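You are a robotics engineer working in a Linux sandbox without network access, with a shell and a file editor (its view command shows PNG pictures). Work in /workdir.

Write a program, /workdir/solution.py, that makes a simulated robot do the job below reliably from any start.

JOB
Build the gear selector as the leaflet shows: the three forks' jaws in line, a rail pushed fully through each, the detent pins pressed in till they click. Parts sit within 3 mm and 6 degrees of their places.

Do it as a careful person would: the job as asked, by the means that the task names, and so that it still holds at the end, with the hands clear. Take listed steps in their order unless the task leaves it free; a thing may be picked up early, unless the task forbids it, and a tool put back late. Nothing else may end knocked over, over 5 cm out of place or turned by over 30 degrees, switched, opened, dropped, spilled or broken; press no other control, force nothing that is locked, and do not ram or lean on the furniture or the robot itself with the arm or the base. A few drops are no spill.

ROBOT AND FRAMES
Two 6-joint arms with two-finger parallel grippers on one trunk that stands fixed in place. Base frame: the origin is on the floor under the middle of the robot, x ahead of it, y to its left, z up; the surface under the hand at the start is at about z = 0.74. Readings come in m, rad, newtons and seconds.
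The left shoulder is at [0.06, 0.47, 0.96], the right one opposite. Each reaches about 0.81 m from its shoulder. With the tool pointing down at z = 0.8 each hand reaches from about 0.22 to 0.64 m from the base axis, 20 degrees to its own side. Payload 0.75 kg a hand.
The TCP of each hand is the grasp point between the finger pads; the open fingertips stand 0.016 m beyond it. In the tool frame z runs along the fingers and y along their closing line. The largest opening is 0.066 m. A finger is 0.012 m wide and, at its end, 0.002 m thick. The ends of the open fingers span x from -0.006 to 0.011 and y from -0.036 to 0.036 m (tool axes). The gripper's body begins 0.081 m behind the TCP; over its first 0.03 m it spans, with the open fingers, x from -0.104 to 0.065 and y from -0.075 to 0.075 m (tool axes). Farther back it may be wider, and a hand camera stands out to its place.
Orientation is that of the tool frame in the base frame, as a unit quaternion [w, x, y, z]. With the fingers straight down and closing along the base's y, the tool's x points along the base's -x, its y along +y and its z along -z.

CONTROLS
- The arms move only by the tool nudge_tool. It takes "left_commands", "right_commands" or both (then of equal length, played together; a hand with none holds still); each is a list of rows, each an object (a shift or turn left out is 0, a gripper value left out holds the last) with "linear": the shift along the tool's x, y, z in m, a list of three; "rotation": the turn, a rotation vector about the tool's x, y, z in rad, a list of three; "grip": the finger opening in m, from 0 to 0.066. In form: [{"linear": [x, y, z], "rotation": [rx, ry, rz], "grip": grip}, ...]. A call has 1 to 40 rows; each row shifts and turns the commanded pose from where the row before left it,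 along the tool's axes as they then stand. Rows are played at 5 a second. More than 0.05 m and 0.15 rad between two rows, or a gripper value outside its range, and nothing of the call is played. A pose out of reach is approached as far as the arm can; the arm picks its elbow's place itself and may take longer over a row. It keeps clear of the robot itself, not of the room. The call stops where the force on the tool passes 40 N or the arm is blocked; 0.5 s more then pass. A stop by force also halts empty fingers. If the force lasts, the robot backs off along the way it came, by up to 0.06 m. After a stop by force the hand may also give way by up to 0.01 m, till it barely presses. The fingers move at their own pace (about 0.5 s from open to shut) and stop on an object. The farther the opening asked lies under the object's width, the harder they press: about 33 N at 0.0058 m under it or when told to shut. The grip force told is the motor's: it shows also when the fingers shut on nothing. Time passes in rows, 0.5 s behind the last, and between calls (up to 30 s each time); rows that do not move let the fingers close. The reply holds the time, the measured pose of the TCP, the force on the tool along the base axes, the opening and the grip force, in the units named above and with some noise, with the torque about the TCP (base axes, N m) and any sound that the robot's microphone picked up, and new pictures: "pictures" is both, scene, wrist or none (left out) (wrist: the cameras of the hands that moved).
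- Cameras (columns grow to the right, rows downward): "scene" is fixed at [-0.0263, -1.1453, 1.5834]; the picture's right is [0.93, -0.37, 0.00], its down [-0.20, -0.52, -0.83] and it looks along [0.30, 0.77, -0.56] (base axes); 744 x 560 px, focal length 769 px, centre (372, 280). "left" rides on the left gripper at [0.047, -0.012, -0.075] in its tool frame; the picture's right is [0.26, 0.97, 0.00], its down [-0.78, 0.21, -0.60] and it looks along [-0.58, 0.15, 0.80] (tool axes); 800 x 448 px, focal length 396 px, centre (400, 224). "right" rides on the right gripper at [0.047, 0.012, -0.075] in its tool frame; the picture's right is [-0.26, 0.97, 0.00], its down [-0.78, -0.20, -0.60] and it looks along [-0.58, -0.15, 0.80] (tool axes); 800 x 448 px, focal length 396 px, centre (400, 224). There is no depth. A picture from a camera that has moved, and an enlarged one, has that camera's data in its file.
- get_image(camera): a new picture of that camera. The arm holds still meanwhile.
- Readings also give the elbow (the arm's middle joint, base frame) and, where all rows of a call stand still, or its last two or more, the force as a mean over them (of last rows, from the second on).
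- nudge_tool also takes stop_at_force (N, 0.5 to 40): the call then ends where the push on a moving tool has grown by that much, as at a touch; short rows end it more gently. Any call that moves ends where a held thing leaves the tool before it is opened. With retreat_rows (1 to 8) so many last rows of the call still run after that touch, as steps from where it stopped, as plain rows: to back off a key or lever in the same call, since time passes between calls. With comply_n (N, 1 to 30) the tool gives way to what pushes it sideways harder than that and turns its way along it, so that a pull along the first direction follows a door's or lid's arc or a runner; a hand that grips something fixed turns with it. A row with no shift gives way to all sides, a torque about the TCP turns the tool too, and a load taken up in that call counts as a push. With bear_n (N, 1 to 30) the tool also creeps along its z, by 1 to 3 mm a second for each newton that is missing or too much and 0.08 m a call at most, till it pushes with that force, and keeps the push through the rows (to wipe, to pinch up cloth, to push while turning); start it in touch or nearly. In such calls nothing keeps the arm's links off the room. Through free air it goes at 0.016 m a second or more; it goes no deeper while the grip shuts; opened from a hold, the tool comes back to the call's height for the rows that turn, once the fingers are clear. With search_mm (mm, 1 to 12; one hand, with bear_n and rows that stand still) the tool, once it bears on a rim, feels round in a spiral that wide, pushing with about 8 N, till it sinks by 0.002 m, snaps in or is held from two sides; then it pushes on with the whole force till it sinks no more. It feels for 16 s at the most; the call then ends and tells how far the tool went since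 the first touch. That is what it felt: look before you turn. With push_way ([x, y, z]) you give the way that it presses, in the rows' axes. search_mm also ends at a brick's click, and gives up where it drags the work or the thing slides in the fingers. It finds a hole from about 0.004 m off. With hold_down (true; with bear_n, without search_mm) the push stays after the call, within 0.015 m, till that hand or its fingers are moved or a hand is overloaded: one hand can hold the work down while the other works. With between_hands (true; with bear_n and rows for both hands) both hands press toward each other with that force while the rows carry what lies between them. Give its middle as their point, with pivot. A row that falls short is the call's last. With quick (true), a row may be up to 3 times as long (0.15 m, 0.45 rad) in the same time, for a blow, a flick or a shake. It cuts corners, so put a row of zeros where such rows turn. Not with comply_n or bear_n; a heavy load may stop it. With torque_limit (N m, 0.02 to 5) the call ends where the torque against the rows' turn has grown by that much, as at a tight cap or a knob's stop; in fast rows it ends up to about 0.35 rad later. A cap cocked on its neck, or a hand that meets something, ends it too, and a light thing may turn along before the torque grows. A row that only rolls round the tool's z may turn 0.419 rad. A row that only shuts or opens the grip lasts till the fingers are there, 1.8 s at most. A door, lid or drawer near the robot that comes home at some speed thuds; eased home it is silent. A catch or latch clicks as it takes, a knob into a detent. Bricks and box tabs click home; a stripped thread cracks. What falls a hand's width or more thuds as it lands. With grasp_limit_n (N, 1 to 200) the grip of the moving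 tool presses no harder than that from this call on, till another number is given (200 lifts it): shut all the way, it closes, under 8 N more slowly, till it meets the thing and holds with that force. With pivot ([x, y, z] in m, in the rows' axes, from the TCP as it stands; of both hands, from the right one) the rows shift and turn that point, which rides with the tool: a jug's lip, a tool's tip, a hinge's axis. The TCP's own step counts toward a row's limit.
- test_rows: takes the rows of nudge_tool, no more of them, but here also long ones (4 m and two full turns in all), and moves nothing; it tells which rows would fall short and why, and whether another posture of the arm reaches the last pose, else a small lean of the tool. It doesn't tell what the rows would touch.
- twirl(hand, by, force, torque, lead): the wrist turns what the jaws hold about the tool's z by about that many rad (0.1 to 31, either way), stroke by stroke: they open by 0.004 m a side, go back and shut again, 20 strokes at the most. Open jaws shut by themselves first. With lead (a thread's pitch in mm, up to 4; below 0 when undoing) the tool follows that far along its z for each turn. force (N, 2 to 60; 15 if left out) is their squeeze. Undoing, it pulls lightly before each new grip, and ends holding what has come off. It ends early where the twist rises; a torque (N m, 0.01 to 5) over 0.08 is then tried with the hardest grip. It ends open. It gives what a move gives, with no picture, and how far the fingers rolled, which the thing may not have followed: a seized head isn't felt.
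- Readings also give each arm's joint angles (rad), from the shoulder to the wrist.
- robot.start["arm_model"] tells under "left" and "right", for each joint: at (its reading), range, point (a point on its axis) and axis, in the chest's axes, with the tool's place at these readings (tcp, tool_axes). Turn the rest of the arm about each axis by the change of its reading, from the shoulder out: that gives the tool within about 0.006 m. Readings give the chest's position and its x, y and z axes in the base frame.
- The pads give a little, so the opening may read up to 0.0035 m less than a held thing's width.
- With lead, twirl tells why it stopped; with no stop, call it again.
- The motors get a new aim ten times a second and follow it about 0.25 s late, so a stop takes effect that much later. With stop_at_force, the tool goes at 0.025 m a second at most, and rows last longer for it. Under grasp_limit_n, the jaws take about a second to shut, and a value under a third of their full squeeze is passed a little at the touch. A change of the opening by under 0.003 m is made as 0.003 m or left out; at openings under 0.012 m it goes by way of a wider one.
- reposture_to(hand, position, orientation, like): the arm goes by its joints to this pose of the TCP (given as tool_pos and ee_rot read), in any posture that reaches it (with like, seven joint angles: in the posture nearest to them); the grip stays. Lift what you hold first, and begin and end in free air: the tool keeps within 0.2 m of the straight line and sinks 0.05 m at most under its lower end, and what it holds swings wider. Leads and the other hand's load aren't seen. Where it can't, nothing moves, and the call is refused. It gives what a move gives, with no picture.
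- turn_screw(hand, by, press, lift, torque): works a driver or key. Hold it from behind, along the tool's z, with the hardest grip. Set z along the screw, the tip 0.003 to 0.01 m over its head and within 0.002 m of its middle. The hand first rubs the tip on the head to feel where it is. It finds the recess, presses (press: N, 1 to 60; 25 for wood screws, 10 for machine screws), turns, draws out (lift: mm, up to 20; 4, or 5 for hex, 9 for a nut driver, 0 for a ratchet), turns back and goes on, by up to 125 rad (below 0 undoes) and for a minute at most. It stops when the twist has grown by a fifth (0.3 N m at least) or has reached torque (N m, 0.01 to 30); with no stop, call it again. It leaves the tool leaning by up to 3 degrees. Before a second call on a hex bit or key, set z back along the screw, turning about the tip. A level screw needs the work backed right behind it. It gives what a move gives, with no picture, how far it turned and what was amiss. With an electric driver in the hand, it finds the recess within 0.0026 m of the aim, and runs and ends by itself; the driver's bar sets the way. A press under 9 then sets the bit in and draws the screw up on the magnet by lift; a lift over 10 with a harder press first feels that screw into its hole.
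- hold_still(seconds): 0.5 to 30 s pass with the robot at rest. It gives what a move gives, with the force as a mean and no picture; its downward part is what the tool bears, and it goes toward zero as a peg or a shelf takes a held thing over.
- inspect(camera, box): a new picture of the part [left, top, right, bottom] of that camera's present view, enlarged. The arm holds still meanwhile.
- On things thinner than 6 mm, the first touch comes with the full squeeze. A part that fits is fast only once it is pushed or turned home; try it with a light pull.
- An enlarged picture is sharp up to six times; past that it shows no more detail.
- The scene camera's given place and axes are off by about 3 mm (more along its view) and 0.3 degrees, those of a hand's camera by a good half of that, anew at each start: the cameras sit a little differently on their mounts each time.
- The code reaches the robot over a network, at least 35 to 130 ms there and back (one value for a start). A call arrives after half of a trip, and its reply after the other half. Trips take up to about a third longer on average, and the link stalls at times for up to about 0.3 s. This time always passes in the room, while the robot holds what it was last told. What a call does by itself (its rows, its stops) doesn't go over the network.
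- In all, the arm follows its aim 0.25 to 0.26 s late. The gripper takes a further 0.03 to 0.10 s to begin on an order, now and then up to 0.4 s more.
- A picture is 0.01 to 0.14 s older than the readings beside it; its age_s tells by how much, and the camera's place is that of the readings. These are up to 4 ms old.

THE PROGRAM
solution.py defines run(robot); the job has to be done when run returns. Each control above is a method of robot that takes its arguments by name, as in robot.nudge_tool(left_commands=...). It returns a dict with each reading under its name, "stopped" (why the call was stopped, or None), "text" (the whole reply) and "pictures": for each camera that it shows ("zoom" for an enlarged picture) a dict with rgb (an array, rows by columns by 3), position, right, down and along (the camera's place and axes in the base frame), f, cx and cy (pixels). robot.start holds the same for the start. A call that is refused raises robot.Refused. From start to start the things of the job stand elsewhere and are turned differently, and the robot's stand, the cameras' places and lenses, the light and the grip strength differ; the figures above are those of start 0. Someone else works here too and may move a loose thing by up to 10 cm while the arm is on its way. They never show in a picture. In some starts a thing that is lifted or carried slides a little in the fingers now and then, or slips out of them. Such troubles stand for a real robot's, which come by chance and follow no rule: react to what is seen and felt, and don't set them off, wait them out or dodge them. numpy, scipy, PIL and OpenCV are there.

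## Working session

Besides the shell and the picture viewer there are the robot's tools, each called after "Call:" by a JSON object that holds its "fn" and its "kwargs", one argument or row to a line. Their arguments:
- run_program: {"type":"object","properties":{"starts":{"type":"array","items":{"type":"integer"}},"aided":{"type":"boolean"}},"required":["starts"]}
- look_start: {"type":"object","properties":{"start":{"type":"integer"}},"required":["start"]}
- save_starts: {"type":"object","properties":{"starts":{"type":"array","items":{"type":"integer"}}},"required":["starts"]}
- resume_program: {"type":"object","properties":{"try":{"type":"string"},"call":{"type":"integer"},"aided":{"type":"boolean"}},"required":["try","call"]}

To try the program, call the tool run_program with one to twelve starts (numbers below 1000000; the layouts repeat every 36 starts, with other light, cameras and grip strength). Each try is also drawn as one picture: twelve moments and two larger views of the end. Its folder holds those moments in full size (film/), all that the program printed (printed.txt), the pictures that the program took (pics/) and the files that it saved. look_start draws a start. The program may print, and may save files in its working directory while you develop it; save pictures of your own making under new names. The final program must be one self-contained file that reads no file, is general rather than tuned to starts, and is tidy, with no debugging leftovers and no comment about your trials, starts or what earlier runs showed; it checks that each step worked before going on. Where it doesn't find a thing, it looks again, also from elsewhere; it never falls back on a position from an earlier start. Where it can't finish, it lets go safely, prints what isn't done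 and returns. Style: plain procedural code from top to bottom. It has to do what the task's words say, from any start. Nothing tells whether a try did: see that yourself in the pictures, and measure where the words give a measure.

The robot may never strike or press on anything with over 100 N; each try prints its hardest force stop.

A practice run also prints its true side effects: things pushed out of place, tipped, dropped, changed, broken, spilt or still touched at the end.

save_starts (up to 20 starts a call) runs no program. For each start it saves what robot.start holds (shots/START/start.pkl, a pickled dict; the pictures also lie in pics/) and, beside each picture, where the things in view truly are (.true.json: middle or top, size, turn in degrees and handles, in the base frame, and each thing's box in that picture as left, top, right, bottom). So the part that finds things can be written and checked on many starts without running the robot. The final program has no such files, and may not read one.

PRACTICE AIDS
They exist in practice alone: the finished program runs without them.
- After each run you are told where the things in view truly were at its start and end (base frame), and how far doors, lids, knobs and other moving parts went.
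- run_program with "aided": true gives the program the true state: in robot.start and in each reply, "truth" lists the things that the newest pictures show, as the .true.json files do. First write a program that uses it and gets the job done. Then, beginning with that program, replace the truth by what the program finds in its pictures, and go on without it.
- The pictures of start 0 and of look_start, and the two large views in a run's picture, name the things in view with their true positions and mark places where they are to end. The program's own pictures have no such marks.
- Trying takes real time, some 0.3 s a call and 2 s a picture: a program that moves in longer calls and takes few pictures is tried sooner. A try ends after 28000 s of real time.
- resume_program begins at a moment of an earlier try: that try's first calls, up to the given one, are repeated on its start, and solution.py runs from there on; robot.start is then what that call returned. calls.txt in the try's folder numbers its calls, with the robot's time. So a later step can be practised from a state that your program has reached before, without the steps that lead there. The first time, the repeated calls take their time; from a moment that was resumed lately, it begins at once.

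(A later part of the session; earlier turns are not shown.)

```bash
cd /workdir; cat src/70_plan.py
```

```text
# ---------------------------------------------------------------------------------------------- planning
# A grasp is the tool's pose in a part's frame. A station is a pose at which a part is taken or let go,
# with the way along which it arrives there and the length of that straight run.

HOVER, LIFT = 60.0, 40.0


def make_grasps(kind):
    """The ways to hold a part. Short is how far before its home a part so held has to be let go; with more
    than 100 mm a grasp serves only to shift the part on the bench.
    """
    grasps = []

    def add(contact, approach, closing, pad, width, cost, short=0.0):
        for side in (1, -1):
            T = along_z(contact, approach, side * closing) @ shift(-3, 0, -pad)
            hand = np.concatenate([HAND_BOXES, finger_boxes(width + 3.5)])
            if box_distance(carry(inv(T), MODELS[kind].edges[:, 0]), hand).min() > 0:
                grasps.append(Record(T=T, width=width, cost=cost, short=short))

    def add_round(z, tilt, depth, width, cost, short, skew=0, aside=0):
        across, along = np.cos(tilt * DEG), np.sin(tilt * DEG)
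        pad = 16 - (4 if abs(tilt) > 50 else max(3.0, (depth - 6.5 * abs(along)) / across))
        askew = turn(0, skew * DEG)[:3, :3]
        add(z * Z + aside * Y, askew @ (across, 0, along), askew @ Y, pad, width, cost, short)

    if kind == "pin":
        for tilt in (-45, -30, -15, 0, 15, 25, 35, 45, 60, 75, 90):
            add_round(HEAD_LENGTH / 2, tilt, 7.2, 18, 0, 7.5)
        for tilt in range(-45, 46, 15):
            add_round(HEAD_LENGTH / 2, tilt, 4.5, 18, 2.0, np.inf)
            add_round(HEAD_LENGTH + 8, tilt, 4.5, 12, 3.5, np.inf)
            add_round(PIN_LENGTH / 2, tilt, 7.2, PIN_LENGTH, 2.5, np.inf, 90)
            for aside in (-3, 3) if abs(tilt) <= 15 else ():
                add_round(PIN_LENGTH / 2, tilt, 5.5, PIN_LENGTH, 3.5, np.inf, 90, aside)
            for skew in (-25, 25):
                add_round(HEAD_LENGTH / 2 - 1, tilt, 7.2, 21, 2.5, np.inf, skew)
    elif kind == "rail":
        for tilt in range(-45, 46, 15):
            add_round(10, tilt, 7.0, 18, 3.0, 0.0)
            for z, cost in ((48, 0.8), (70, 0), (95, 0.8), (125, 2.0), (160, 3.0), (180, 4.0)):
                add_round(z, tilt, 5.5, 12, cost, z - 3.0)
                if abs(tilt) <= 15 and z in (48, 95, 160):
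                    add_round(z, tilt, 3.5, 12, cost + 3, np.inf)
    else:
        crank = 38 * (kind == "cranked fork")
        stem = shift(0.5, 0, 32) @ turn(1, 30 * DEG) if crank else shift(z=32)
        for tilt in np.arange(-120, 121, 15) * DEG:
            add(carry(stem, 19 * Z), (-np.sin(tilt), 0, -np.cos(tilt)), Y, 7, 10, 0)
        for tilt, x in product(np.arange(-75, 76, 15) * DEG, (abs(crank - 33.5),)):
            add((x, 0, 102), (0, np.sin(tilt), -np.cos(tilt)), X, 7, 10.6, 0.5)
            add((x, 0, 102), (np.sin(tilt), 0, -np.cos(tilt)), Y, 7, 12, 0.5 + x / 15)
        for tilt, side in product(np.arange(45, 136, 15) * DEG, (1, -1)):
            approach = np.array([0, side * np.sin(tilt), -np.cos(tilt)])
            add(carry(stem, 13 * Z), stem[:3, :3] @ approach, stem[:3, 0], 10, 22, 1.5)
            add(19 * Z, approach, X, 10, 32, 1.5)
        webs = [(carry(stem, 13 * Z), stem[:3, 0], 22), (19 * Z + 5 * Y, X, 32)]
        webs += [(np.array([crank + x, 0, 102]), X, 10.6) for x in (-33.5, 33.5)]
        webs += [((crank, 0, 96.1) + 34 * ray, ray, 8) for ray in turn(1, np.array([-65, -40, -15, 15, 40, 65]) * DEG)[:, :3, :3] @ -Z]
        for (contact, closing, width), side, tilt in product(webs, (1, -1), np.arange(-45, 46, 15) * DEG):
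            approach = np.sin(tilt) * np.cross(closing, Y) - side * np.cos(tilt) * Y
            add(contact * (1, side, 1), approach, closing, 16 - (4.5 - 6.5 * abs(np.sin(tilt))) / np.cos(tilt), width, 3.0, np.inf)
    return grasps


GRASPS = {kind: make_grasps(kind) for kind in MODELS}


def like_poses(kind, T):
    """The poses in which a part looks the same as at T."""
    if MODELS[kind].round:
        return along_z(T[:3, 3], T[:3, 2], np.cross(Z, T[:3, 2]) + 1e-6 * Y) @ turn(2, np.arange(48) * 7.5 * DEG)
    return T @ turn(2, np.array([0, np.pi] if kind == "straight fork" else [0]))


def resting(kind, T, way=-Z):
    return Record(kind=kind, T=T, way=way, run=LIFT, home=False)


HAND_CORNERS = np.array([b[3] + (b[4] + 5) * signs for b in HAND_BOXES[:3] for signs in product((-1, 1), repeat=3)])


def strain(hand, paths, opening):
    """A cost for each path of tool poses; it grows near the joints' limits and is infinite beyond them."""
    tips = [(x, side * (opening / 2 + 3), 16) for x in (-3, 9.5) for side in (-1, 1)]
    heights = paths[..., 0, 2, :3] @ np.r_[HAND_CORNERS, tips].T + paths[..., 0, 2, 3:]
    upright = (heights.min(-1) > 0.3) & (paths[..., 0, 2, 2] < -0.12)
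    readings = posture_for(hand, paths[upright]) - S.errors[JOINT_ERRORS[hand]]
    spare = np.minimum(readings - JOINT_LOW, JOINT_HIGH - readings).min(1)
    possible = (spare.min(1) > 0.04) & (abs(np.diff(readings, axis=1)) < 0.6).all((1, 2))
    costs = np.full(upright.shape, np.inf)
    costs[upright] = np.where(possible, 8 * (np.maximum(0.45 - spare, 0) ** 2).sum(1) + 1 + paths[upright][:, 0, 2, 2], np.inf)
    return costs


def crowding(hand, path, opening, boxes):
    """A cost for the tightness of a path of tool poses; infinite if it would touch something."""
    Q = posture_for(hand, path)
    room = -1 if clearance(hand, Q[:1], opening, boxes) < 0 else clearance(hand, Q, opening, boxes)
    return np.inf if room < 0 else 6 * np.exp(-room / 2.5)


def backing(tools, distance=HOVER):
    """For each tool pose, the path straight back from it."""
    return tools[..., None, :, :] @ np.array([shift(z=-d) for d in distance * np.array([0, 0.15, 0.35, 0.65, 1])])


def best_hold(hand, grasp, station, part, spares):
    """The best way for a hand with this grasp to serve a station, or None. Spares are openings beyond the width."""
    short = grasp.short if station.home else 0
    if short > 100:
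        return None
    poses = pose(-short * station.way) @ like_poses(station.kind, station.T)
    tools = poses @ grasp.T
    steps = np.linspace(0, station.run - short, 4 + int(station.run / 40))
    loaded, empty = np.array([pose(-s * station.way) for s in steps]) @ tools[:, None], backing(tools)
    costs = (strain(hand, loaded, grasp.width) + strain(hand, empty, grasp.width + min(spares))) / 2
    best, boxes = None, obstacles(hand, part) if costs.min() < np.inf else None
    for k in np.argsort(costs):
        if costs[k] >= (np.inf if best is None else best.cost - 0.5):
            break
        cost = costs[k] + crowding(hand, loaded[k], grasp.width, boxes)
        if cost < np.inf:
            around = np.concatenate([boxes, carry_boxes(poses[k], MODELS[station.kind].boxes)] if not MODELS[station.kind].round else [boxes])
            tightness, spare = min((crowding(hand, empty[k], grasp.width + spare, around) + 6 / spare, spare) for spare in spares
                                   if strain(hand, empty[k:k + 1], grasp.width + spare)[0] < np.inf)
            if cost + tightness < (np.inf if best is None else best.cost):
                best = Record(hand=hand, grasp=grasp, T=poses[k], way=station.way, opening=grasp.width + spare, cost=cost + tightness)
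    return best


def run_is_free(station, part):
    """Whether a part meets nothing on its run to a station, other than what guides it there."""
    boxes = [leaflet_boxes()] + [FIXTURES.boxes] * (not station.home)
    boxes += [carry_boxes(p.T, MODELS[p.kind].boxes) for p in S.parts if p is not part and not (station.home and p.done)]
    points = carry(station.T, MODELS[station.kind].edges[::2, 0])
    rooms = [box_distance(points - s * station.way, np.concatenate(boxes)).min() for s in np.linspace(0, station.run, 11)]
    return min(rooms[1:]) > min(rooms[0], 0) - 1.5 and rooms[-1] > 3


TAKING, LEAVING = (18, 9, 5), (10, 6)


def holds_at(station, part, spares, only=None):
    """For each hand and grasp that can serve a station, its best hold."""
    keys = only if only is not None else product(HANDS, range(len(GRASPS[station.kind])))
    found = {(hand, k): best_hold(hand, GRASPS[station.kind][k], station, part, spares) for hand, k in keys}
    return {key: hold for key, hold in found.items() if hold is not None}


def takes_of(part):
    """The holds with which a part can be lifted: straight up, or aslant from under something."""
    for slant, bearing in [(0, 0)] + list(product((35, 65), range(0, 360, 45))):
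        station = resting(part.kind, part.T, (turn(2, bearing * DEG) @ turn(1, slant * DEG))[:3, :3] @ -Z)
        if run_is_free(station, part):
            return holds_at(station, part, TAKING)
    return {}


def leaves_at(place, part):
    return holds_at(place, part, LEAVING) if run_is_free(place, part) else {}


def cheapest(choices):
    return min((choice for choice in choices if choice is not None), key=lambda choice: choice.cost, default=None)


def join(takes, leaves, station, part):
    """The cheapest move of a part to a station that uses one grasp from start to end, or None."""
    return cheapest(Record(part=part, take=takes[key], leave=leaves[key], station=station,
                           cost=takes[key].cost + leaves[key].cost + takes[key].grasp.cost) for key in takes if key in leaves)


def bench_stations(part, lying=False):
    """Free places on the bench for a part, each with a cost for being tight or far from the housing."""
    kind, model = part.kind, MODELS[part.kind]
    if model.round:
        attitudes = [along_z(9 * Z, (1, 0, -0.0145 * (kind == "rail")), Y)]
    else:
        attitudes = [shift(z=13.9) @ turn(0, side * 94.1 * DEG) for side in (1, -1)] if lying else [np.eye(4)]
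    boxes = np.concatenate([obstacles("left", part), obstacles("right", part)])
    stations, random = [], np.random.default_rng(len(S.fixes))
    outline = np.r_[model.boxes[:, 3], model.edges[::40, 0]]
    for _ in range(2000):
        T = attitudes[random.integers(len(attitudes))]
        spot = carry(S.base, np.array([random.uniform(270, 580), random.uniform(-430, 430), BENCH_HEIGHT])) * (1, 1, 0)
        T = pose(spot) @ turn(2, random.uniform(0, 2 * np.pi)) @ pose(-carry(T, model.middle) * (1, 1, 0)) @ T
        room = box_distance(carry(T, outline), boxes).min()
        if room > 22 and on_bench(carry(T, outline) - 35 * S.base[:3, 0]).all():
            stations.append(resting(kind, T))
            stations[-1].cost = norm(spot) / 250 + max(60 - room, 0) / 20
    return sorted(stations, key=lambda station: station.cost)


@contextmanager
def imagining(parts):
    """Lets the planning work on another state of the bench for a while."""
    real, S.parts = S.parts, parts
    try:
        yield
    finally:
        S.parts = real


def plan_relay(part, takes, leaves, later, lying=False):
    """A move to a spot on the bench from which, with the parts as they stand later, one of the leaves can follow."""
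    stations = bench_stations(part, lying) if takes and leaves else []
    if not stations:
        return None
    poses = np.array([like_poses(part.kind, station.T) for station in stations])[:, :, None]

    def estimates(holds):
        return np.array([strain(hold.hand, poses @ hold.grasp.T, hold.grasp.width + 10).min(1) + hold.cost + hold.grasp.cost
                         for hold in holds.values()]).T

    def handiest(holds, costs):
        return [list(holds)[k] for k in np.argsort(costs)[:5] if costs[k] < np.inf]

    there, onward, moves = estimates(takes), estimates(leaves), []
    for k in np.argsort(there.min(1) + onward.min(1) + [station.cost for station in stations])[:150]:
        first = join(takes, holds_at(stations[k], part, LEAVING[:1], handiest(takes, there[k])), stations[k], part)
        with imagining(later):
            second = first and join(holds_at(stations[k], part, TAKING[:1], handiest(leaves, onward[k])), leaves, stations[k], part)
        if second:
            first.cost += second.cost
            moves.append(first)
        if len(moves) == 4:
            break
    return cheapest(moves)


def loose_parts(*kinds):
    return [part for part in S.parts if part.kind in (kinds or MODELS) and not part.done]


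def plan_righting(part, takes):
    """A move that lays a fallen fork where it can be taken and stood up again, or None."""
    if MODELS[part.kind].round or not takes:
        return None
    lifting = [(hand, k) for hand in HANDS for k, grasp in enumerate(GRASPS[part.kind]) if abs(grasp.T[1, 2]) > 0.6 > abs(grasp.T[2, 1])]
    leaves = {key: hold for station in bench_stations(part)[:12] for key, hold in holds_at(station, part, LEAVING[:1], lifting).items()}
    return plan_relay(part, takes, leaves, S.parts, lying=True)


def plan_move(place):
    """The next move that brings a loose part towards a place, straight there or by way of the bench; or None."""
    options = [(part, takes_of(part), leaves_at(place, part)) for part in loose_parts(place.kind)]
    move = cheapest(join(takes, leaves, place, part) for part, takes, leaves in options)
    if move is None or move.cost > min(hold.cost for _, _, leaves in options for hold in leaves.values()) + 4:
        move = cheapest([move] + [plan_relay(part, takes, leaves, S.parts) for part, takes, leaves in options if not part.relayed or move is None])
    return move or cheapest(plan_righting(part, takes) for part, takes, leaves in options if leaves)


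def foreseen(part):
    """The last place of a part's kind, and the parts as they will stand by its turn."""
    last = max(k for k, place in enumerate(PLACES) if place.kind == part.kind)
    return PLACES[last], [Record(kind=place.kind, T=place.T, done=True) for place in PLACES[:last]] + [part]


def plan_shift(part, takes):
    """A move that puts a part where it will be easy to take when its turn comes, or None."""
    place, later = foreseen(part)
    with imagining(later):
        leaves = leaves_at(place, part)
    return plan_relay(part, takes, leaves, later) or plan_righting(part, takes)


def next_move(place):
    """The move to make for a place, or None. A part that would be shut in later, or that is in the way, is moved first."""
    for part in loose_parts("rail", "pin"):
        if part.handy or part.relayed:
            continue
        with imagining(foreseen(part)[1]):
            later = min((hold.cost + hold.grasp.cost for hold in takes_of(part).values()), default=np.inf)
        part.handy = later < 8
        takes = {} if part.handy else {key: hold for key, hold in takes_of(part).items() if hold.cost + hold.grasp.cost < later - 3}
        if takes:
            direct = join(takes, leaves_at(place, part), place, part) if part.kind == place.kind else None
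            move = direct or plan_shift(part, takes)
            if move is not None:
                return move
    move = plan_move(place)
    for blocker in loose_parts():
        if move is None and any(part is not blocker and norm(middle_of(part) - middle_of(blocker)) < 300 for part in loose_parts(place.kind)):
            with imagining([part for part in S.parts if part is not blocker]):
                freed = plan_move(place)
            move = freed and plan_shift(blocker, takes_of(blocker))
    return move


def make_places():
    """The parts' homes in the leaflet's order."""
    forks = [Record(kind=kind, T=shift(lane, row, FLOOR) @ turn(2, yaw), way=-Z, run=32.0) for kind, lane, row, yaw
             in zip(("cranked fork", "straight fork", "cranked fork"), LANES, POCKET_ROWS, (0, 0, np.pi))]
    rails = [Record(kind="rail", T=along_z((lane, WALL_FACE - KNOB_LENGTH, BORE_HEIGHT), Y, -X), way=Y, run=225.0) for lane in LANES[::-1]]
    pins = [Record(kind="pin", T=along_z((lane, PIN_ROW, BRIDGE_TOP + HEAD_LENGTH), -Z, Y), way=-Z, run=38.0) for lane in LANES[::-1]]
    for place in forks + rails + pins:
        place.home, place.name = True, f"the {('near', 'middle', 'far')[LANES.index(place.T[0, 3])]} lane's {place.kind}"
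    return forks + rails + pins
```

```bash
cd /workdir; cat src/80_steps.py
```

```text
# -------------------------------------------------------------------------------------------- close looks

LEAST_FIT = 0.22


def offset(A, B):
    """How far apart two poses are, in mm and in degrees."""
    twist = to_twist(inv(A) @ B)
    return norm(twist[:3]), norm(twist[3:]) / DEG


def forget(part):
    S.parts = [p for p in S.parts if p is not part]
    S.doubted.append(middle_of(part))


def doubt_about(part, information):
    """The largest error at either end of a part that some information leaves, and its direction."""
    model, covariance = MODELS[part.kind], inv(information + believe(3, 3, 3, 4, 4, 4))
    slopes = [np.c_[np.eye(3), np.cross(point, np.eye(3))] for point in (model.key, 2 * model.middle - model.key)]
    doubts, ways = max((np.linalg.eigh(J @ covariance @ J.T) for J in slopes), key=lambda pair: pair[0][-1])
    return np.sqrt(doubts[-1]), part.T[:3, :3] @ ways[:, -1]


def look_close(hand, part, shun, keep_off=()):
    """An empty hand's enlarged views of a part, from across the shunned line."""
    edges = MODELS[part.kind].edges
    points = carry(part.T, edges[np.linspace(0, len(edges) - 1, 14).astype(int), 0])
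    distance = 170 + np.ptp(points, axis=0).max() / 2
    return close_views(hand, part) if look_at(hand, points, distance, shun=shun, keep_off=keep_off, but=part) else []


def other_starts(part, views):
    """Poses other than its supposed one from which a fit may find a part."""
    if part.done:
        place = min((place for place in PLACES if place.kind == part.kind), key=lambda place: abs(place.T[0, 3] - part.T[0, 3]))
        return [pose(-out * place.way) @ place.T for out in (0, 3, 6, (place.T - part.T)[:3, 3] @ place.way)]
    other = best_guess(guesses_like(part), middle_of(part), views, part)
    return [] if other is None else [other.T]


def refit(part, views, newest, belief):
    """Fits a resting part anew; forgets it if the views, or so many of the newest, don't show it there."""
    starts = [part.T] + ([] if part.exact else other_starts(part, views))
    result = max((fit_part(part.kind, T, views, belief, part) for T in starts), key=lambda r: r.quality)
    found, sought = result.found[len(views) - newest:].sum(), result.sought[len(views) - newest:].sum()
    if (result.count > 12 and result.quality < LEAST_FIT) or (sought > 12 and found < LEAST_FIT * sought):
        forget(part)
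        raise Trouble(f"the {part.kind} isn't where it was")
    part.T = result.T
    return result


def examine(part):
    """Finds exactly how a resting part lies, with the scene camera and as many looks by hand as that takes."""
    part.exact, part.plain = False, 0
    park_both()
    views, shun = close_views("scene", part), unit(middle_of(part) - S.scene.T[:3, 3])
    hand = nearer_hand(middle_of(part))
    for _ in range(3):
        fresh = look_close(hand, part, shun)
        if not fresh:
            park(hand)
            hand = OTHER[hand]
            continue
        views += fresh
        doubt, shun = doubt_about(part, refit(part, views, len(fresh), believe(3, 3, 3, 4, 4, 4)).information)
        if doubt < 0.4:
            break
    part.exact = True


def measure_held(hand, hold):
    """Finds how the held part sits in the fingers, with as many views as that takes; tells whether it could."""
    part = S.arm[hand].held
    keep_off = [arm_boxes(hand, q) for q in posture_for(hand, backing(hold.T @ part.grasp))[::2]]
    into_tool = adjoint(inv(part.grasp))
    belief = into_tool.T @ believe(4, 0.8, 4, 1.5, 8, 1.5) @ into_tool
    views = close_views(hand, part) + close_views("scene", part)
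    for looks in range(4):
        tool = tool_pose(hand)
        for view in views:
            view.T = tool @ inv(tool_pose(hand, view.readings[hand] + S.errors[JOINT_ERRORS[hand]])) @ view.T
            view.readings[hand] = S.arm[hand].reading
        result = fit_part(part.kind, part.T, views, belief, part)
        if looks and result.quality < GOOD_FIT:
            slid = [tool @ shift(3 + x, 0, 9 + z) @ turn(1, a * DEG) @ shift(-3, 0, -9) @ inv(part.grasp)
                    for x, z, a in product((-8, 0, 8), (-8, 0, 8), range(-40, 41, 4))]
            best = sorted((rough_fit(part.kind, T, views) for T in slid), key=lambda entry: -entry[0])[:4]
            result = max([result] + [fit_part(part.kind, T, views, belief, part) for _, _, T in best], key=lambda r: r.quality)
        if result.quality > GOOD_FIT or (looks == 3 and result.quality > LEAST_FIT):
            part.T, part.grasp = result.T, inv(result.T) @ tool
        doubt, shun = doubt_about(part, belief + result.information)
        if looks == 3 or (looks and result.quality > GOOD_FIT and doubt < 0.35):
            break
        views += look_close(OTHER[hand], part, shun, keep_off)
    return result.quality > LEAST_FIT


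# ------------------------------------------------------------------------------------------------- steps

SEATED = {"cranked fork": 2.5, "straight fork": 2.5, "rail": 1.5, "pin": 2.0}
ENTRY = {"cranked fork": 8.0, "straight fork": 8.0, "rail": RAIL_LENGTH - KNOB_LENGTH, "pin": PIN_LENGTH - HEAD_LENGTH}


def withdraw(hand):
    """Takes a hand out of a tight spot, the way it came in."""
    arm = S.arm[hand]
    if arm.way_out is not None:
        way_out, arm.way_out = arm.way_out, None
        go_straight(hand, way_out, 6.0)


def take_hold(part, hold):
    """Brings the open fingers round a part, with a last look on the way, and shuts them on it."""
    hand, arm, grasp = hold.hand, S.arm[hold.hand], hold.grasp.T
    park(OTHER[hand])
    part.T, part.plain = hold.T, 0
    travel(hand, posture_for(hand, part.T @ grasp @ shift(z=-HOVER)), hold.opening)
    views = close_views(hand, part)
    refit(part, views, len(views), believe(1.2, 1.2, 1.2, 1.5, 1.5, 1.5))
    part.exact, end = False, part.T @ grasp
    distance, angle = offset(hold.T @ grasp, end)
    if distance > 6 or angle > 6:
        raise Trouble(f"the {part.kind} lies otherwise than planned")
    arm.way_out = end @ shift(z=-HOVER)
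    go_straight(hand, end @ shift(z=-36))
    if creep(hand, end, end[:3, 2], 8 * Z, 4.0, 7.0) > 2.5:
        raise Trouble(f"something is in the way to the {part.kind}")
    if not -4.5 < set_grip(hand, 0) - hold.grasp.width < 1.5:
        set_grip(hand, hold.opening)
        raise Trouble(f"the fingers didn't close well on the {part.kind}")
    part.grasp, arm.held, arm.planned_grasp = grasp, part, hold.grasp


def check_hold(hand):
    arm = S.arm[hand]
    if arm.held is not None and arm.opening < 2:
        part, arm.held = arm.held, None
        forget(part)
        raise Trouble(f"the {part.kind} has slipped out of the fingers")


def let_go(hand, opening):
    arm = S.arm[hand]
    relax(hand)
    set_grip(hand, opening)
    arm.held, arm.way_out = None, tool_pose(hand) @ shift(z=-HOVER)
    withdraw(hand)


def feed_in(hand, hold, station, start):
    """Moves the held part along its station's way, from so far before its end. Gives the distance left."""
    part, way = S.arm[hand].held, station.way
    short = hold.grasp.short if station.home else 0
    end, key = hold.T @ part.grasp, carry(inv(part.grasp), MODELS[part.kind].key)
    entry = ENTRY[part.kind] - short if station.home else 0
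    for out in (start, start - 6):
        go_straight(hand, pose(-out * way) @ end)
    if start > entry + 9:
        creep(hand, pose(-(entry + 2.5) * way) @ end, way, key, 3.0 if station.home else 5.0, 9.0)
    if not station.home:
        left = creep(hand, end, way, key, 2.0, 5.0, 3.0, 0.8)
    elif part.kind == "rail":
        left = creep(hand, end, way, carry(inv(part.grasp), (short + KNOB_LENGTH + 15) * Z), 5.0, 9.0, 0 if short else 3.0, 0.8)
    elif part.kind == "pin":
        if creep(hand, end, way, key, 2.0, 2.5, 0.0, 0.8) > 0.5:
            feel_in(hand, way)
        left = (carry(end, key) - carry(tool_pose(hand), key)) @ way
    else:
        left = creep(hand, end, way, key, 2.0, 5.0, 3.0, 0.8)
        if left > SEATED[part.kind]:
            stir(hand, way, key)
            left = creep(hand, end, way, key, 2.0, 2.5, 3.0, 0.8)
    check_hold(hand)
    return left


def set_down(hold, station):
    """Carries the held part to a station, feeds it in and lets it go."""
    hand, arm = hold.hand, S.arm[hold.hand]
    part, start = arm.held, station.run - (hold.grasp.short if station.home else 0)
    part.relayed = not station.home
    travel(hand, posture_for(hand, pose(-start * station.way) @ hold.T @ part.grasp))
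    for _ in range(4):
        arm.way_out = pose(-start * station.way) @ hold.T @ part.grasp
        check_hold(hand)
        if (station.home or part.kind != "pin") and not measure_held(hand, hold) and station.home:
            raise Trouble(f"can't see how the {part.kind} sits in the fingers")
        distance, angle = offset(hold.grasp.T, part.grasp)
        if distance > 3.5 or angle > 7:
            withdraw(hand)
            hold = best_hold(hand, grasp_now(part, hold.grasp), station, part, LEAVING)
            if hold is None:
                raise Trouble(f"the {part.kind} has slid too far in the fingers")
            return set_down(hold, station)
        out = (hold.T[:3, 3] - part.T[:3, 3]) @ station.way
        left = feed_in(hand, hold, station, start if out > start - 10 else out)
        if left < (3.0 if station.home else 12):
            let_go(hand, hold.opening)
            part.done = station.home
            return examine(part)
        go_straight(hand, pose(-(min(left + 26, start) - left) * station.way) @ tool_pose(hand), 6.0)
    raise Trouble(f"the {part.kind} doesn't go in")


def lay_down(hand):
    """Lays the held part on a free spot of the bench; from a little higher if the fingers would touch first."""
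    part = S.arm[hand].held
    park(OTHER[hand])
    grasp, stations = grasp_now(part, S.arm[hand].planned_grasp), bench_stations(part)[:150]
    if not MODELS[part.kind].round:
        stations += bench_stations(part, lying=True)[:150]
    for height, station in product((0, 3, 7, 14), stations):
        station = resting(part.kind, shift(z=height) @ station.T)
        hold = best_hold(hand, grasp, station, part, LEAVING)
        if hold is not None:
            return set_down(hold, station)
    raise Trouble(f"no place to lay the {part.kind} down")


def grasp_now(part, planned):
    """The grasp that a held part has come to be held in."""
    slid = part.grasp[2, 3] - planned.T[2, 3]
    return Record(T=part.grasp, width=planned.width, cost=0, short=planned.short + slid * (part.kind == "rail" and planned.short > 0))


def make_move(move):
    hand = move.take.hand
    take_hold(move.part, move.take)
    S.arm[hand].way_out = pose(-LIFT * move.take.way) @ tool_pose(hand)
    withdraw(hand)
    check_hold(hand)
    set_down(move.leave, move.station)


def push_rail(part, place):
    """Takes a rail that is partly in by its knob and pushes it on till the knob meets the wall."""
    knob = [(hand, k) for hand in HANDS for k, grasp in enumerate(GRASPS["rail"]) if grasp.short == 0]
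    hold = min(holds_at(place, part, LEAVING, knob).values(), key=lambda hold: hold.cost, default=None)
    if hold is None:
        raise Trouble("no way to take a rail by its knob")
    hand = hold.hand
    take_hold(part, Record(hand=hand, grasp=hold.grasp, opening=hold.grasp.width + TAKING[0],
                           T=along_z(part.T[:3, 3], part.T[:3, 2], hold.T[:3, 1])))
    try:
        for _ in range(4):
            if not measure_held(hand, hold) or feed_in(hand, hold, place, (place.T[:3, 3] - part.T[:3, 3]) @ Y) < SEATED["rail"]:
                break
            go_straight(hand, shift(y=-22) @ tool_pose(hand), 6.0)
    finally:
        let_go(hand, hold.opening)
    examine(part)


def press_pin(part, place):
    """Presses a pin that stands in its hole with the shut fingertips till it clicks."""
    leans = [(0, 0)] + list(product((10 * DEG, 20 * DEG), np.arange(8) * 45 * DEG))
    tools = np.array([pose(place.T[:3, 3]) @ turn(2, bearing) @ turn(1, np.pi + lean) @ turn(2, roll) @ shift(-3, 0, -16)
                      for (lean, bearing), roll in product(leans, np.arange(12) * 30 * DEG)])
    paths = np.array([shift(z=rise) for rise in (0, 10, 25, 45)]) @ tools[:, None]
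    options = sorted((cost + 20 * (1 + path[0, 2, 2]), hand, k) for hand in HANDS
                     for k, (cost, path) in enumerate(zip(strain(hand, paths, 0), paths)) if cost < np.inf)
    cost, hand, k = min(((cost + crowding(hand, paths[k], 0, obstacles(hand, part)), hand, k) for cost, hand, k in options[:60]),
                        default=(np.inf, None, None))
    if cost == np.inf:
        raise Trouble("no way to press a pin")
    arm, top = S.arm[hand], part.T[2, 3] - place.T[2, 3]
    park(OTHER[hand])
    travel(hand, posture_for(hand, paths[k, -1]), 0)
    picture_from(hand)
    arm.way_out = paths[k, -1]
    go_straight(hand, shift(z=top + 24) @ tools[k])
    creep(hand, shift(z=top + 2.5) @ tools[k], -Z, 16 * Z, 3.0, 9.0)
    creep(hand, shift(z=top) @ tools[k], -Z, 16 * Z, 2.0, 3.0, 1.0, 0.8)
    touching, hard, S.clicked = arm.aim, 0, False
    for _ in range(24):
        lean_on(hand, 16 * Z, 36)
        hard += arm.force[2] > 33
        if S.clicked or hard == 4:
            break
    play(hand, rows_to(hand, (arm.aim + touching) / 2) + rows_to(hand, touching) + [{}])
    withdraw(hand)
    examine(part)
```

```bash
cd /workdir; cat src/40_motion.py src/90_run.py
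```

```text
# ------------------------------------------------------------------------------------------------ motion
# The joints lag behind their aims by a sag and by friction, which depends on the way they last moved. Each
# aim is set ahead by that lag; what error remains is trimmed out on the last stretch of a fine move.

LAG_BY_TORQUE = np.array([0, 3.25, 1.2, 10, 5, 10]) * 1e-3
LAG_MIDDLE = np.array([0, 1.0, 2.0, 0, 0, 0]) * 1e-3
FRICTION = np.array([2.6, 8.0, 6.0, 3.0, 3.0, 2.5]) * 1e-3
FRICTION_BY_TORQUE = np.array([0, 1.65, 0.3, 0, 0, 0]) * 1e-3
FULLY_OPEN = 66.0


def read_joints(reply, hand):
    """The joint readings, which come in coarse steps, refined by the tool's and the elbow's."""
    q = np.array(reply[hand + "_joint angles"])[JOINT_INDEX] * JOINT_SIGN[hand]
    frames = links(hand, q)
    twists, tool, elbow = joint_twists(frames), frames[-1][:3, 3], frames[2][:3, 3]
    turned = Rotation.from_quat(np.roll(reply[hand + "_ee_rot"], -1)) * Rotation.from_matrix(frames[-1][:3, :3]).inv()
    miss = np.r_[1000 * np.array(reply[hand + "_tool_pos"]) - tool, 1000 * np.array(reply[hand + "_elbow"]) - elbow,
                 turned.as_rotvec(), np.zeros(6)]
    slopes = np.r_[twists[:3] + np.cross(twists[3:].T, tool).T, (twists[:3] + np.cross(twists[3:].T, elbow).T) * (1, 1, 0, 0, 0, 0),
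                   twists[3:], np.eye(6)]
    weights = np.repeat([10, 3, 1200, 1600, 1600], 3)
    return q + np.linalg.lstsq(slopes * weights[:, None], miss * weights, rcond=None)[0]


def note(reply):
    """Takes in the readings of a reply."""
    for hand, arm in S.arm.items():
        arm.reading = read_joints(reply, hand)
        arm.opening, arm.force = 1000 * reply[hand + "_opening"], np.array(reply[hand + "_ft_force"])
        if arm.held is not None:
            arm.held.T = tool_pose(hand) @ inv(arm.held.grasp)
    heard = reply["text"].partition("heard:")[2]
    S.clicked = S.clicked or "snap" in heard or "click" in heard
    return reply


def gravity_torques(hand, q):
    frames = links(hand, q)
    lumps = ((frames[2][:3, 3], 0.80, 2), (frames[3][:3, 3], 0.78, 3), (frames[4][:3, 3], 0.38, 6))
    twists, torques = joint_twists(frames), np.zeros(6)
    for point, mass, joints in lumps:
        weight = -9.81e-3 * mass * Z
        torques[:joints] += (np.r_[weight, np.cross(point, weight)] @ twists)[:joints]
    return torques


def lag(hand, reading, way):
    """Reading less aim for joints that have last moved this way (1 or -1, or 0 for slack ones)."""
    torques = gravity_torques(hand, reading)
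    return LAG_MIDDLE + LAG_BY_TORQUE * torques - way * (FRICTION + FRICTION_BY_TORQUE * abs(torques))


def reposture(hand, reading):
    """Goes by the joints to a posture as it reads; this also makes the commanded pose known."""
    arm = S.arm[hand]
    T = links(hand, reading)[-1]
    like = np.insert(reading * JOINT_SIGN[hand], 2, 0.0)
    arm.way = np.sign(reading - arm.reading)
    note(S.robot.reposture_to(hand=hand, position=list(T[:3, 3] / 1000), like=list(like),
                              orientation=list(np.roll(Rotation.from_matrix(T[:3, :3]).as_quat(), 1))))
    arm.command, arm.aim, arm.planned, arm.trim, arm.synced = T, reading, arm.reading, np.eye(4), True


def rows_to(hand, aim, steady=False):
    """The rows that take the commanded pose on to a posture. The robot keeps four decimals of each.

    The arm follows small turns only in jerks, so a steady move leaves them out.
    """
    arm = S.arm[hand]
    step = to_twist(inv(arm.command) @ arm.trim @ links(hand, aim)[-1])
    if (norm(step[:3]) > 48 or norm(step[3:]) > 0.14) and abs(aim - arm.aim).max() > 0.01:
        return rows_to(hand, (arm.aim + aim) / 2) + rows_to(hand, aim)
    step = np.r_[step[:3].round(1), step[3:].round(4) * (not steady or norm(step[3:]) > 0.009)]
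    arm.command, arm.aim = arm.command @ from_twist(step), aim
    return [{"linear": list(step[:3] / 1000), "rotation": list(step[3:])}]


def follow(hand, path, grip=None, steady=False):
    """Moves through true postures, one a row."""
    arm, rows = S.arm[hand], []
    for reading in np.array(path) - S.errors[JOINT_ERRORS[hand]]:
        change = reading - arm.planned
        moving = (change * arm.way > 0) | (abs(change) > 0.002)
        way = np.where(moving, np.sign(change), arm.way)
        ahead = lag(hand, reading, way)
        if not rows and way[1] != arm.way[1]:
            rows += rows_to(hand, np.where(way != arm.way, arm.planned - ahead, arm.aim))
        rows += rows_to(hand, np.where(moving, reading - ahead, arm.aim), steady)
        arm.planned, arm.way = np.where(moving, reading, arm.planned), way
    if grip is not None:
        rows[0]["grip"] = grip / 1000
    play(hand, rows + [{}])


def play(hand, rows):
    for k in range(0, len(rows), 40):
        reply = note(S.robot.nudge_tool(**{hand + "_commands": rows[k:k + 40]}))
        if reply["stopped"]:
            S.arm[hand].synced = False
            raise Trouble(f"the {hand} arm was stopped: {reply['stopped']}")


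def joint_steps(hand, nodes, speed=28.0):
    """Postures along straight joint moves through nodes, so many mm a row, easing in and out."""
    fine = np.concatenate([np.linspace(a, b, 20, endpoint=False) for a, b in zip(nodes, nodes[1:])] + [nodes[-1:]])
    places = links(hand, fine)[-1][:, :3, 3]
    effort = np.maximum(norm(np.diff(places, axis=0), axis=1), 260 * norm(np.diff(fine, axis=0), axis=1))
    covered = np.r_[0, np.cumsum(effort + 1e-9)]
    count = int(covered[-1] / speed) + 3
    pace = np.minimum(1, np.minimum(np.arange(count) + 1, count - np.arange(count)) / 3)
    spots = np.cumsum(pace) / pace.sum() * covered[-1]
    return np.array([np.interp(spots, covered, column) for column in fine.T]).T


def straight_steps(hand, start, end, step=8.0):
    """Postures along the straight line between two world poses of the tool."""
    twist = to_twist(inv(start) @ end)
    count = int(max(norm(twist[:3]), 200 * norm(twist[3:])) / step) + 1
    return posture_for(hand, np.array([start @ from_twist(twist * (k + 1) / count) for k in range(count)]))


def go_straight(hand, end, step=8.0, grip=None):
    if not S.arm[hand].synced:
        reposture(hand, S.arm[hand].reading)
    follow(hand, straight_steps(hand, tool_pose(hand), end, step), grip, steady=True)


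def about(point, spin):
    """The turn by a rotation vector about a point."""
    return pose(point) @ from_twist(np.r_[NOTHING, spin]) @ pose(-point)


def steer(hand, advance, correction):
    """Moves the aim on by a small shift and a small correction, both in the world; the correction stays."""
    arm, before = S.arm[hand], S.arm[hand].reading
    arm.trim = inv(S.base) @ correction @ S.base @ arm.trim
    step = to_twist(inv(arm.command) @ inv(S.base) @ pose(advance) @ correction @ S.base @ arm.command)
    step = np.r_[step[:3].round(1), step[3:].round(4)]
    arm.command = arm.command @ from_twist(step)
    arm.aim = solve_joints(hand, inv(arm.trim) @ arm.command)
    play(hand, [{"linear": list(step[:3] / 1000), "rotation": list(step[3:])}, {}])
    arm.planned, arm.way = arm.reading, np.where(abs(arm.reading - before) > 0.0015, np.sign(arm.reading - before), arm.way)


def take_up_play(hand, goal):
    """Moves the shoulder's aim across the joint's wide play if the shoulder has to turn round to reach a pose."""
    arm = S.arm[hand]
    wanted = (posture_for(hand, goal) - posture(hand))[1]
    way = np.sign(wanted)
    slack = way * (arm.reading - lag(hand, arm.reading, way) - solve_joints(hand, arm.command))[1]
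    if abs(wanted) > 0.002 and slack > 0.013:
        arm.way[1] = way
        play(hand, rows_to(hand, arm.aim + way * (slack - 0.007) * np.eye(6)[1]))


def creep(hand, end, way, key, step, lead, beyond=0.0, slack=0.0):
    """Steers a key point of the moving tool along the line that leads to a pose, and on beyond it.

    It ends early when the tool is held up and the aim has got ahead by the lead. Sideways errors within the
    slack are left to what guides the tool. Gives the distance that is left.
    """
    behind, patience = 0.0, 3
    while True:
        tool = tool_pose(hand)
        miss = carry(end, key) - carry(tool, key)
        left, spin = miss @ way, to_twist(end @ inv(tool))[3:]
        aside, there = miss - left * way, left < 0.3 - beyond
        if behind >= (lead if left > 0 else min(lead, 2.5)) or (there and (slack or norm(aside) < 0.9 or not patience)):
            return left
        spin *= 0.8 * (norm(spin) > 0.008 and left > (25 if slack else 3 * step) and behind < step / 2)
        advance, patience = (0, patience - 1) if there else (min(step, max(left + beyond, 0.8)), patience)
        correction = pose(0.6 * max(norm(aside) - slack, 0) * unit(aside)) @ about(carry(tool, key), spin)
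        if advance:
            take_up_play(hand, pose(advance * way) @ correction @ tool)
        steer(hand, advance * way, correction)
        resisted = advance * (1.0 if S.arm[hand].force @ way < -3 else 0.4)
        behind = max(0.0, behind + resisted - 1.5 * (carry(tool_pose(hand), key) - carry(tool, key)) @ way)


def feel_in(hand, way):
    """Has the robot feel round for the hole with the peg that it holds, and push it in gently."""
    arm = S.arm[hand]
    ahead = links(hand, posture_for(hand, pose(5 * way) @ tool_pose(hand)) - S.errors[JOINT_ERRORS[hand]])[-1]
    push_way = unit((inv(links(hand, arm.reading)[-1]) @ ahead)[:3, 3])
    arm.synced = False
    note(S.robot.nudge_tool(**{hand + "_commands": [{}] * 3}, bear_n=9, search_mm=3, push_way=list(push_way)))


def stir(hand, way, key):
    """Wriggles a held part that has caught on a rim, under the push that it has, till it slips on."""
    start, last = carry(tool_pose(hand), key), np.eye(4)
    across = along_z(NOTHING, way, X)
    for k in range(12):
        wriggle = pose(carry(across @ turn(2, 1.1 * k), (0.5 + 0.3 * k) * X)) @ about(start, (-1) ** k * min(0.02 + 0.005 * k, 0.04) * way)
        steer(hand, NOTHING, wriggle @ inv(last))
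        last = wriggle
        if (carry(tool_pose(hand), key) - start) @ way > 1.5:
            break
    steer(hand, NOTHING, inv(last))


def lean_on(hand, key, force):
    """Moves the aim so that the soft joints press a key point of the tool down with a few newtons nearer to a force."""
    arm = S.arm[hand]
    frames = links(hand, arm.reading)
    more = np.clip(force * Z - arm.force, -6, 6) * (0.6, 0.6, 1) / 1000
    torques = np.r_[more, np.cross(carry(frames[-1], key), more)] @ joint_twists(frames)
    play(hand, rows_to(hand, arm.aim - LAG_BY_TORQUE * torques) + [{}])


def relax(hand):
    """Sets the aim to where the arm pushes on nothing."""
    arm = S.arm[hand]
    if not arm.synced:
        reposture(hand, arm.reading)
    arm.planned, arm.way, arm.trim = arm.reading, np.zeros(6), np.eye(4)
    note(S.robot.nudge_tool(**{hand + "_commands": rows_to(hand, arm.reading - lag(hand, arm.reading, 0)) + [{}]}))


def set_grip(hand, opening):
    note(S.robot.nudge_tool(**{hand + "_commands": [{"grip": opening / 1000}, {}, {}]}))
    return S.arm[hand].opening


def picture_from(camera):
    note(S.robot.hold_still(seconds=0.5))
    return localise(make_view(camera, S.robot.get_image(camera=camera)["pictures"][camera]))


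def enlarge(view, corners):
    """An enlarged part of what a camera shows, which has just given this view."""
    zoom = make_view(view.camera, S.robot.inspect(camera=view.camera, box=[int(c) for c in corners])["pictures"]["zoom"])
    zoom.T = view.T @ inv(view.told) @ zoom.told
    return zoom


def close_views(camera, part):
    """A camera's enlarged views of those details of a part that it should see."""
    view, model, views = picture_from(camera), MODELS[part.kind], []
    shown = shown_edges(model, part.T, view, np.concatenate([view.arms, all_screens(part)]))
    for middle, radius in model.details:
        pixel, depth = project(view, carry(part.T, middle))
        if depth < 25 or (norm(shown.points - middle, axis=1) < radius).sum() < 10:
            continue
        half = view.size * np.clip(radius * view.f / depth / view.size[1], 1 / 12, 1 / 2)
        low = np.clip(pixel - half, 0, view.size - 2 * half)
        if half[1] < 0.4 * view.size[1]:
            views.append(enlarge(view, [*low, *(low + 2 * half)]))
        elif not any(view is other for other in views):
            views.append(view)
    return views


# --------------------------------------------------------------------------------------------------- job

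def begin(robot):
    S.__dict__.clear()
    S.robot, S.base, S.errors, S.parts, S.leaflet, S.mount, S.white = robot, None, np.zeros(36), [], None, {}, {}
    S.arm, S.doubted, S.clicked, S.started = {hand: Record(held=None, way_out=None) for hand in HANDS}, [], False, False
    note(robot.start)
    for hand in HANDS:
        S.mount[hand] = inv(links(hand, S.arm[hand].reading)[-1]) @ told_pose(robot.start["pictures"][hand])


def choose_parking(hand):
    """The folded posture that hides least of the bench from the scene camera."""
    eye = 1000 * np.array(S.robot.start["pictures"]["scene"]["position"])
    spots = np.array([(x, y, BENCH_HEIGHT) for x in range(260, 700, 50) for y in range(-400, 401, 50)], float)
    outward = np.sign(SHOULDER[hand][1])

    def hides(q):
        frames = links(hand, q)
        boxes = [carry_boxes(T, b) for T, b in zip(frames[1:3] + frames[4:], LINK_BOXES[1:] + (HAND_BOXES,))]
        return hidden(spots, eye, np.concatenate(boxes)).mean() + 0.02 * abs(q[0] - outward * 0.5)

    return min((np.array([outward * waist, -1.0, 2.35, 0, 1.2, 0]) for waist in (-1.2, -0.8, 0.1, 0.5, 0.9, 1.3)), key=hides)


def get_bearings():
    """Folds the arms away, finds the housing, and calibrates both arms on it."""
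    for hand in HANDS:
        S.arm[hand].parked = choose_parking(hand)
        reposture(hand, S.arm[hand].parked)
    S.scene = find_housing(S.robot.get_image(camera="scene")["pictures"]["scene"])
    S.leaflet = find_leaflet([S.scene])
    views = [S.scene]
    for hand in HANDS:
        side = np.array([1, np.sign(SHOULDER[hand][1]), 1])
        for target, wish, distance in (((0, 30, 30), (-0.5, 0.5, 1), 400), ((0, 0, 30), (-0.9, 0.1, 1), 330), ((0, 40, 30), (0.1, 1, 1), 300),
                                       ((30, 200, 0), (-0.3, 0.1, 1), 330), ((0, 0, 30), (-0.1, 0, 1), 280), ((0, 0, 30), (-0.8, 0.9, 1), 280)):
            if look_at(hand, side * target, distance, 2 * unit(side * wish)):
                views.append(picture_from(hand))
        park(hand)
    S.fixes = []
    for view in views:
        view.T = predict_camera(view)[0]
        localise(view, keep=True)
    calibrate()
    balance_white(views)
    return views


def look_around(spot):
    """A hand's views of the bench about a spot, from three sides."""
    hand, views = nearer_hand(spot), []
    points = spot * (1, 1, 0) + np.array([(x, y, 30) for x, y in product((-60, 0, 60), repeat=2)])
    park(OTHER[hand])
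    for wish in (Z - 0.6 * X, Z + 0.7 * Y, Z - 0.7 * Y):
        if look_at(hand, points, 320, wish):
            views.append(picture_from(hand))
    return views


def survey(views):
    """Looks over the bench, more and more closely, till all the parts are known exactly."""
    views, tried = views + scene_tiles(), []
    for _ in range(5):
        while S.doubted:
            views += look_around(S.doubted.pop())
        detect_parts(views)
        while missing() and (more := look_where_unseen(views, tried) + look_where_unseen(views, tried)):
            views += more
            detect_parts(views)
        for part in [part for part in S.parts if not part.exact]:
            with suppress(Trouble):
                examine(part)
        if not S.doubted:
            break
    park_both()


def check_bench():
    """Examines anew any part that may have been stirred, or that the scene camera shows less plainly than before."""
    views = scene_tiles()
    for part in list(S.parts):
        result = fit_part(part.kind, part.T, views, believe(0.5, 0.5, 0.5, 0.5, 0.5, 0.5), part, (1.0, 0.8))
        was, part.plain = part.plain, result.quality
        if not part.exact or (result.count > 15 and result.quality < 0.6 * was):
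            examine(part)


def shortfall(part, place):
    """How far a part still has to go along its way into a place, or None if it isn't on that way."""
    if part.kind != place.kind:
        return None
    model = MODELS[part.kind]
    gap = place.T[:3, 3] - part.T[:3, 3]
    if model.round:
        mouth = carry(inv(part.T), carry(place.T, model.key) - ENTRY[part.kind] * place.way)
        entered = norm(mouth[:2]) < 4.5 and 0 < mouth[2] < model.key[2] - 2 and part.T[:3, 2] @ place.way > 0.93
    else:
        entered = norm(gap) < 2.5 and min(offset(T, place.T)[1] for T in like_poses(part.kind, part.T)) < 4
    return gap @ place.way if entered else None


def is_in_a_place(part):
    return any(shortfall(part, place) is not None for place in PLACES)


def open_places():
    """The places that aren't filled yet, in the leaflet's order, each with the part that is on its way in."""
    found = []
    for part in S.parts:
        part.done = is_in_a_place(part)
    for place in PLACES:
        part = next((part for part in S.parts if shortfall(part, place) is not None), None)
        if part is None or shortfall(part, place) > SEATED[place.kind]:
            found.append((place, part))
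    return found


PLACES = make_places()


def work_on(place, part):
    """Does the next thing that a place needs."""
    if part is not None:
        (push_rail if place.kind == "rail" else press_pin)(part, place)
        return
    move = next_move(place)
    if move is None:
        for part in loose_parts(place.kind):
            forget(part)
        survey([])
        raise Trouble(f"no way to bring a {place.kind} to its place")
    make_move(move)


def tidy_up():
    """Gets both hands into the open, empty and parked. A held part is laid on the bench, unless it sticks in its place."""
    for hand, arm in S.arm.items():
        check_hold(hand)
        part = arm.held
        if part is not None and not arm.synced and is_in_a_place(part):
            let_go(hand, arm.planned_grasp.width + min(LEAVING))
            examine(part)
        withdraw(hand)
    for hand, arm in S.arm.items():
        if arm.held is not None:
            lay_down(hand)
    park_both()


def assemble():
    """Works through the open places; gives up when many rounds in a row have filled none."""
    fewest, rounds, S.started = len(PLACES), 0, True
    while rounds < 16:
        rounds += 1
        try:
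            tidy_up()
            if S.doubted:
                survey([])
            check_bench()
            to_do = open_places()
            if not to_do:
                return
            if len(to_do) < fewest:
                fewest, rounds = len(to_do), 0
            work_on(*to_do[0])
        except (Trouble, S.robot.Refused) as trouble:
            print("Trouble:", trouble)


def finish():
    """Leaves the hands empty and clear, and says what isn't done."""
    for _ in range(3):
        with suppress(Trouble, S.robot.Refused):
            tidy_up()
            break
    left = [place.name for place, _ in open_places()]
    print("Not done: " + ", ".join(left) if left else "The gear selector is built.")


def run(robot):
    begin(robot)
    survey(get_bearings())
    assemble()
    finish()
```

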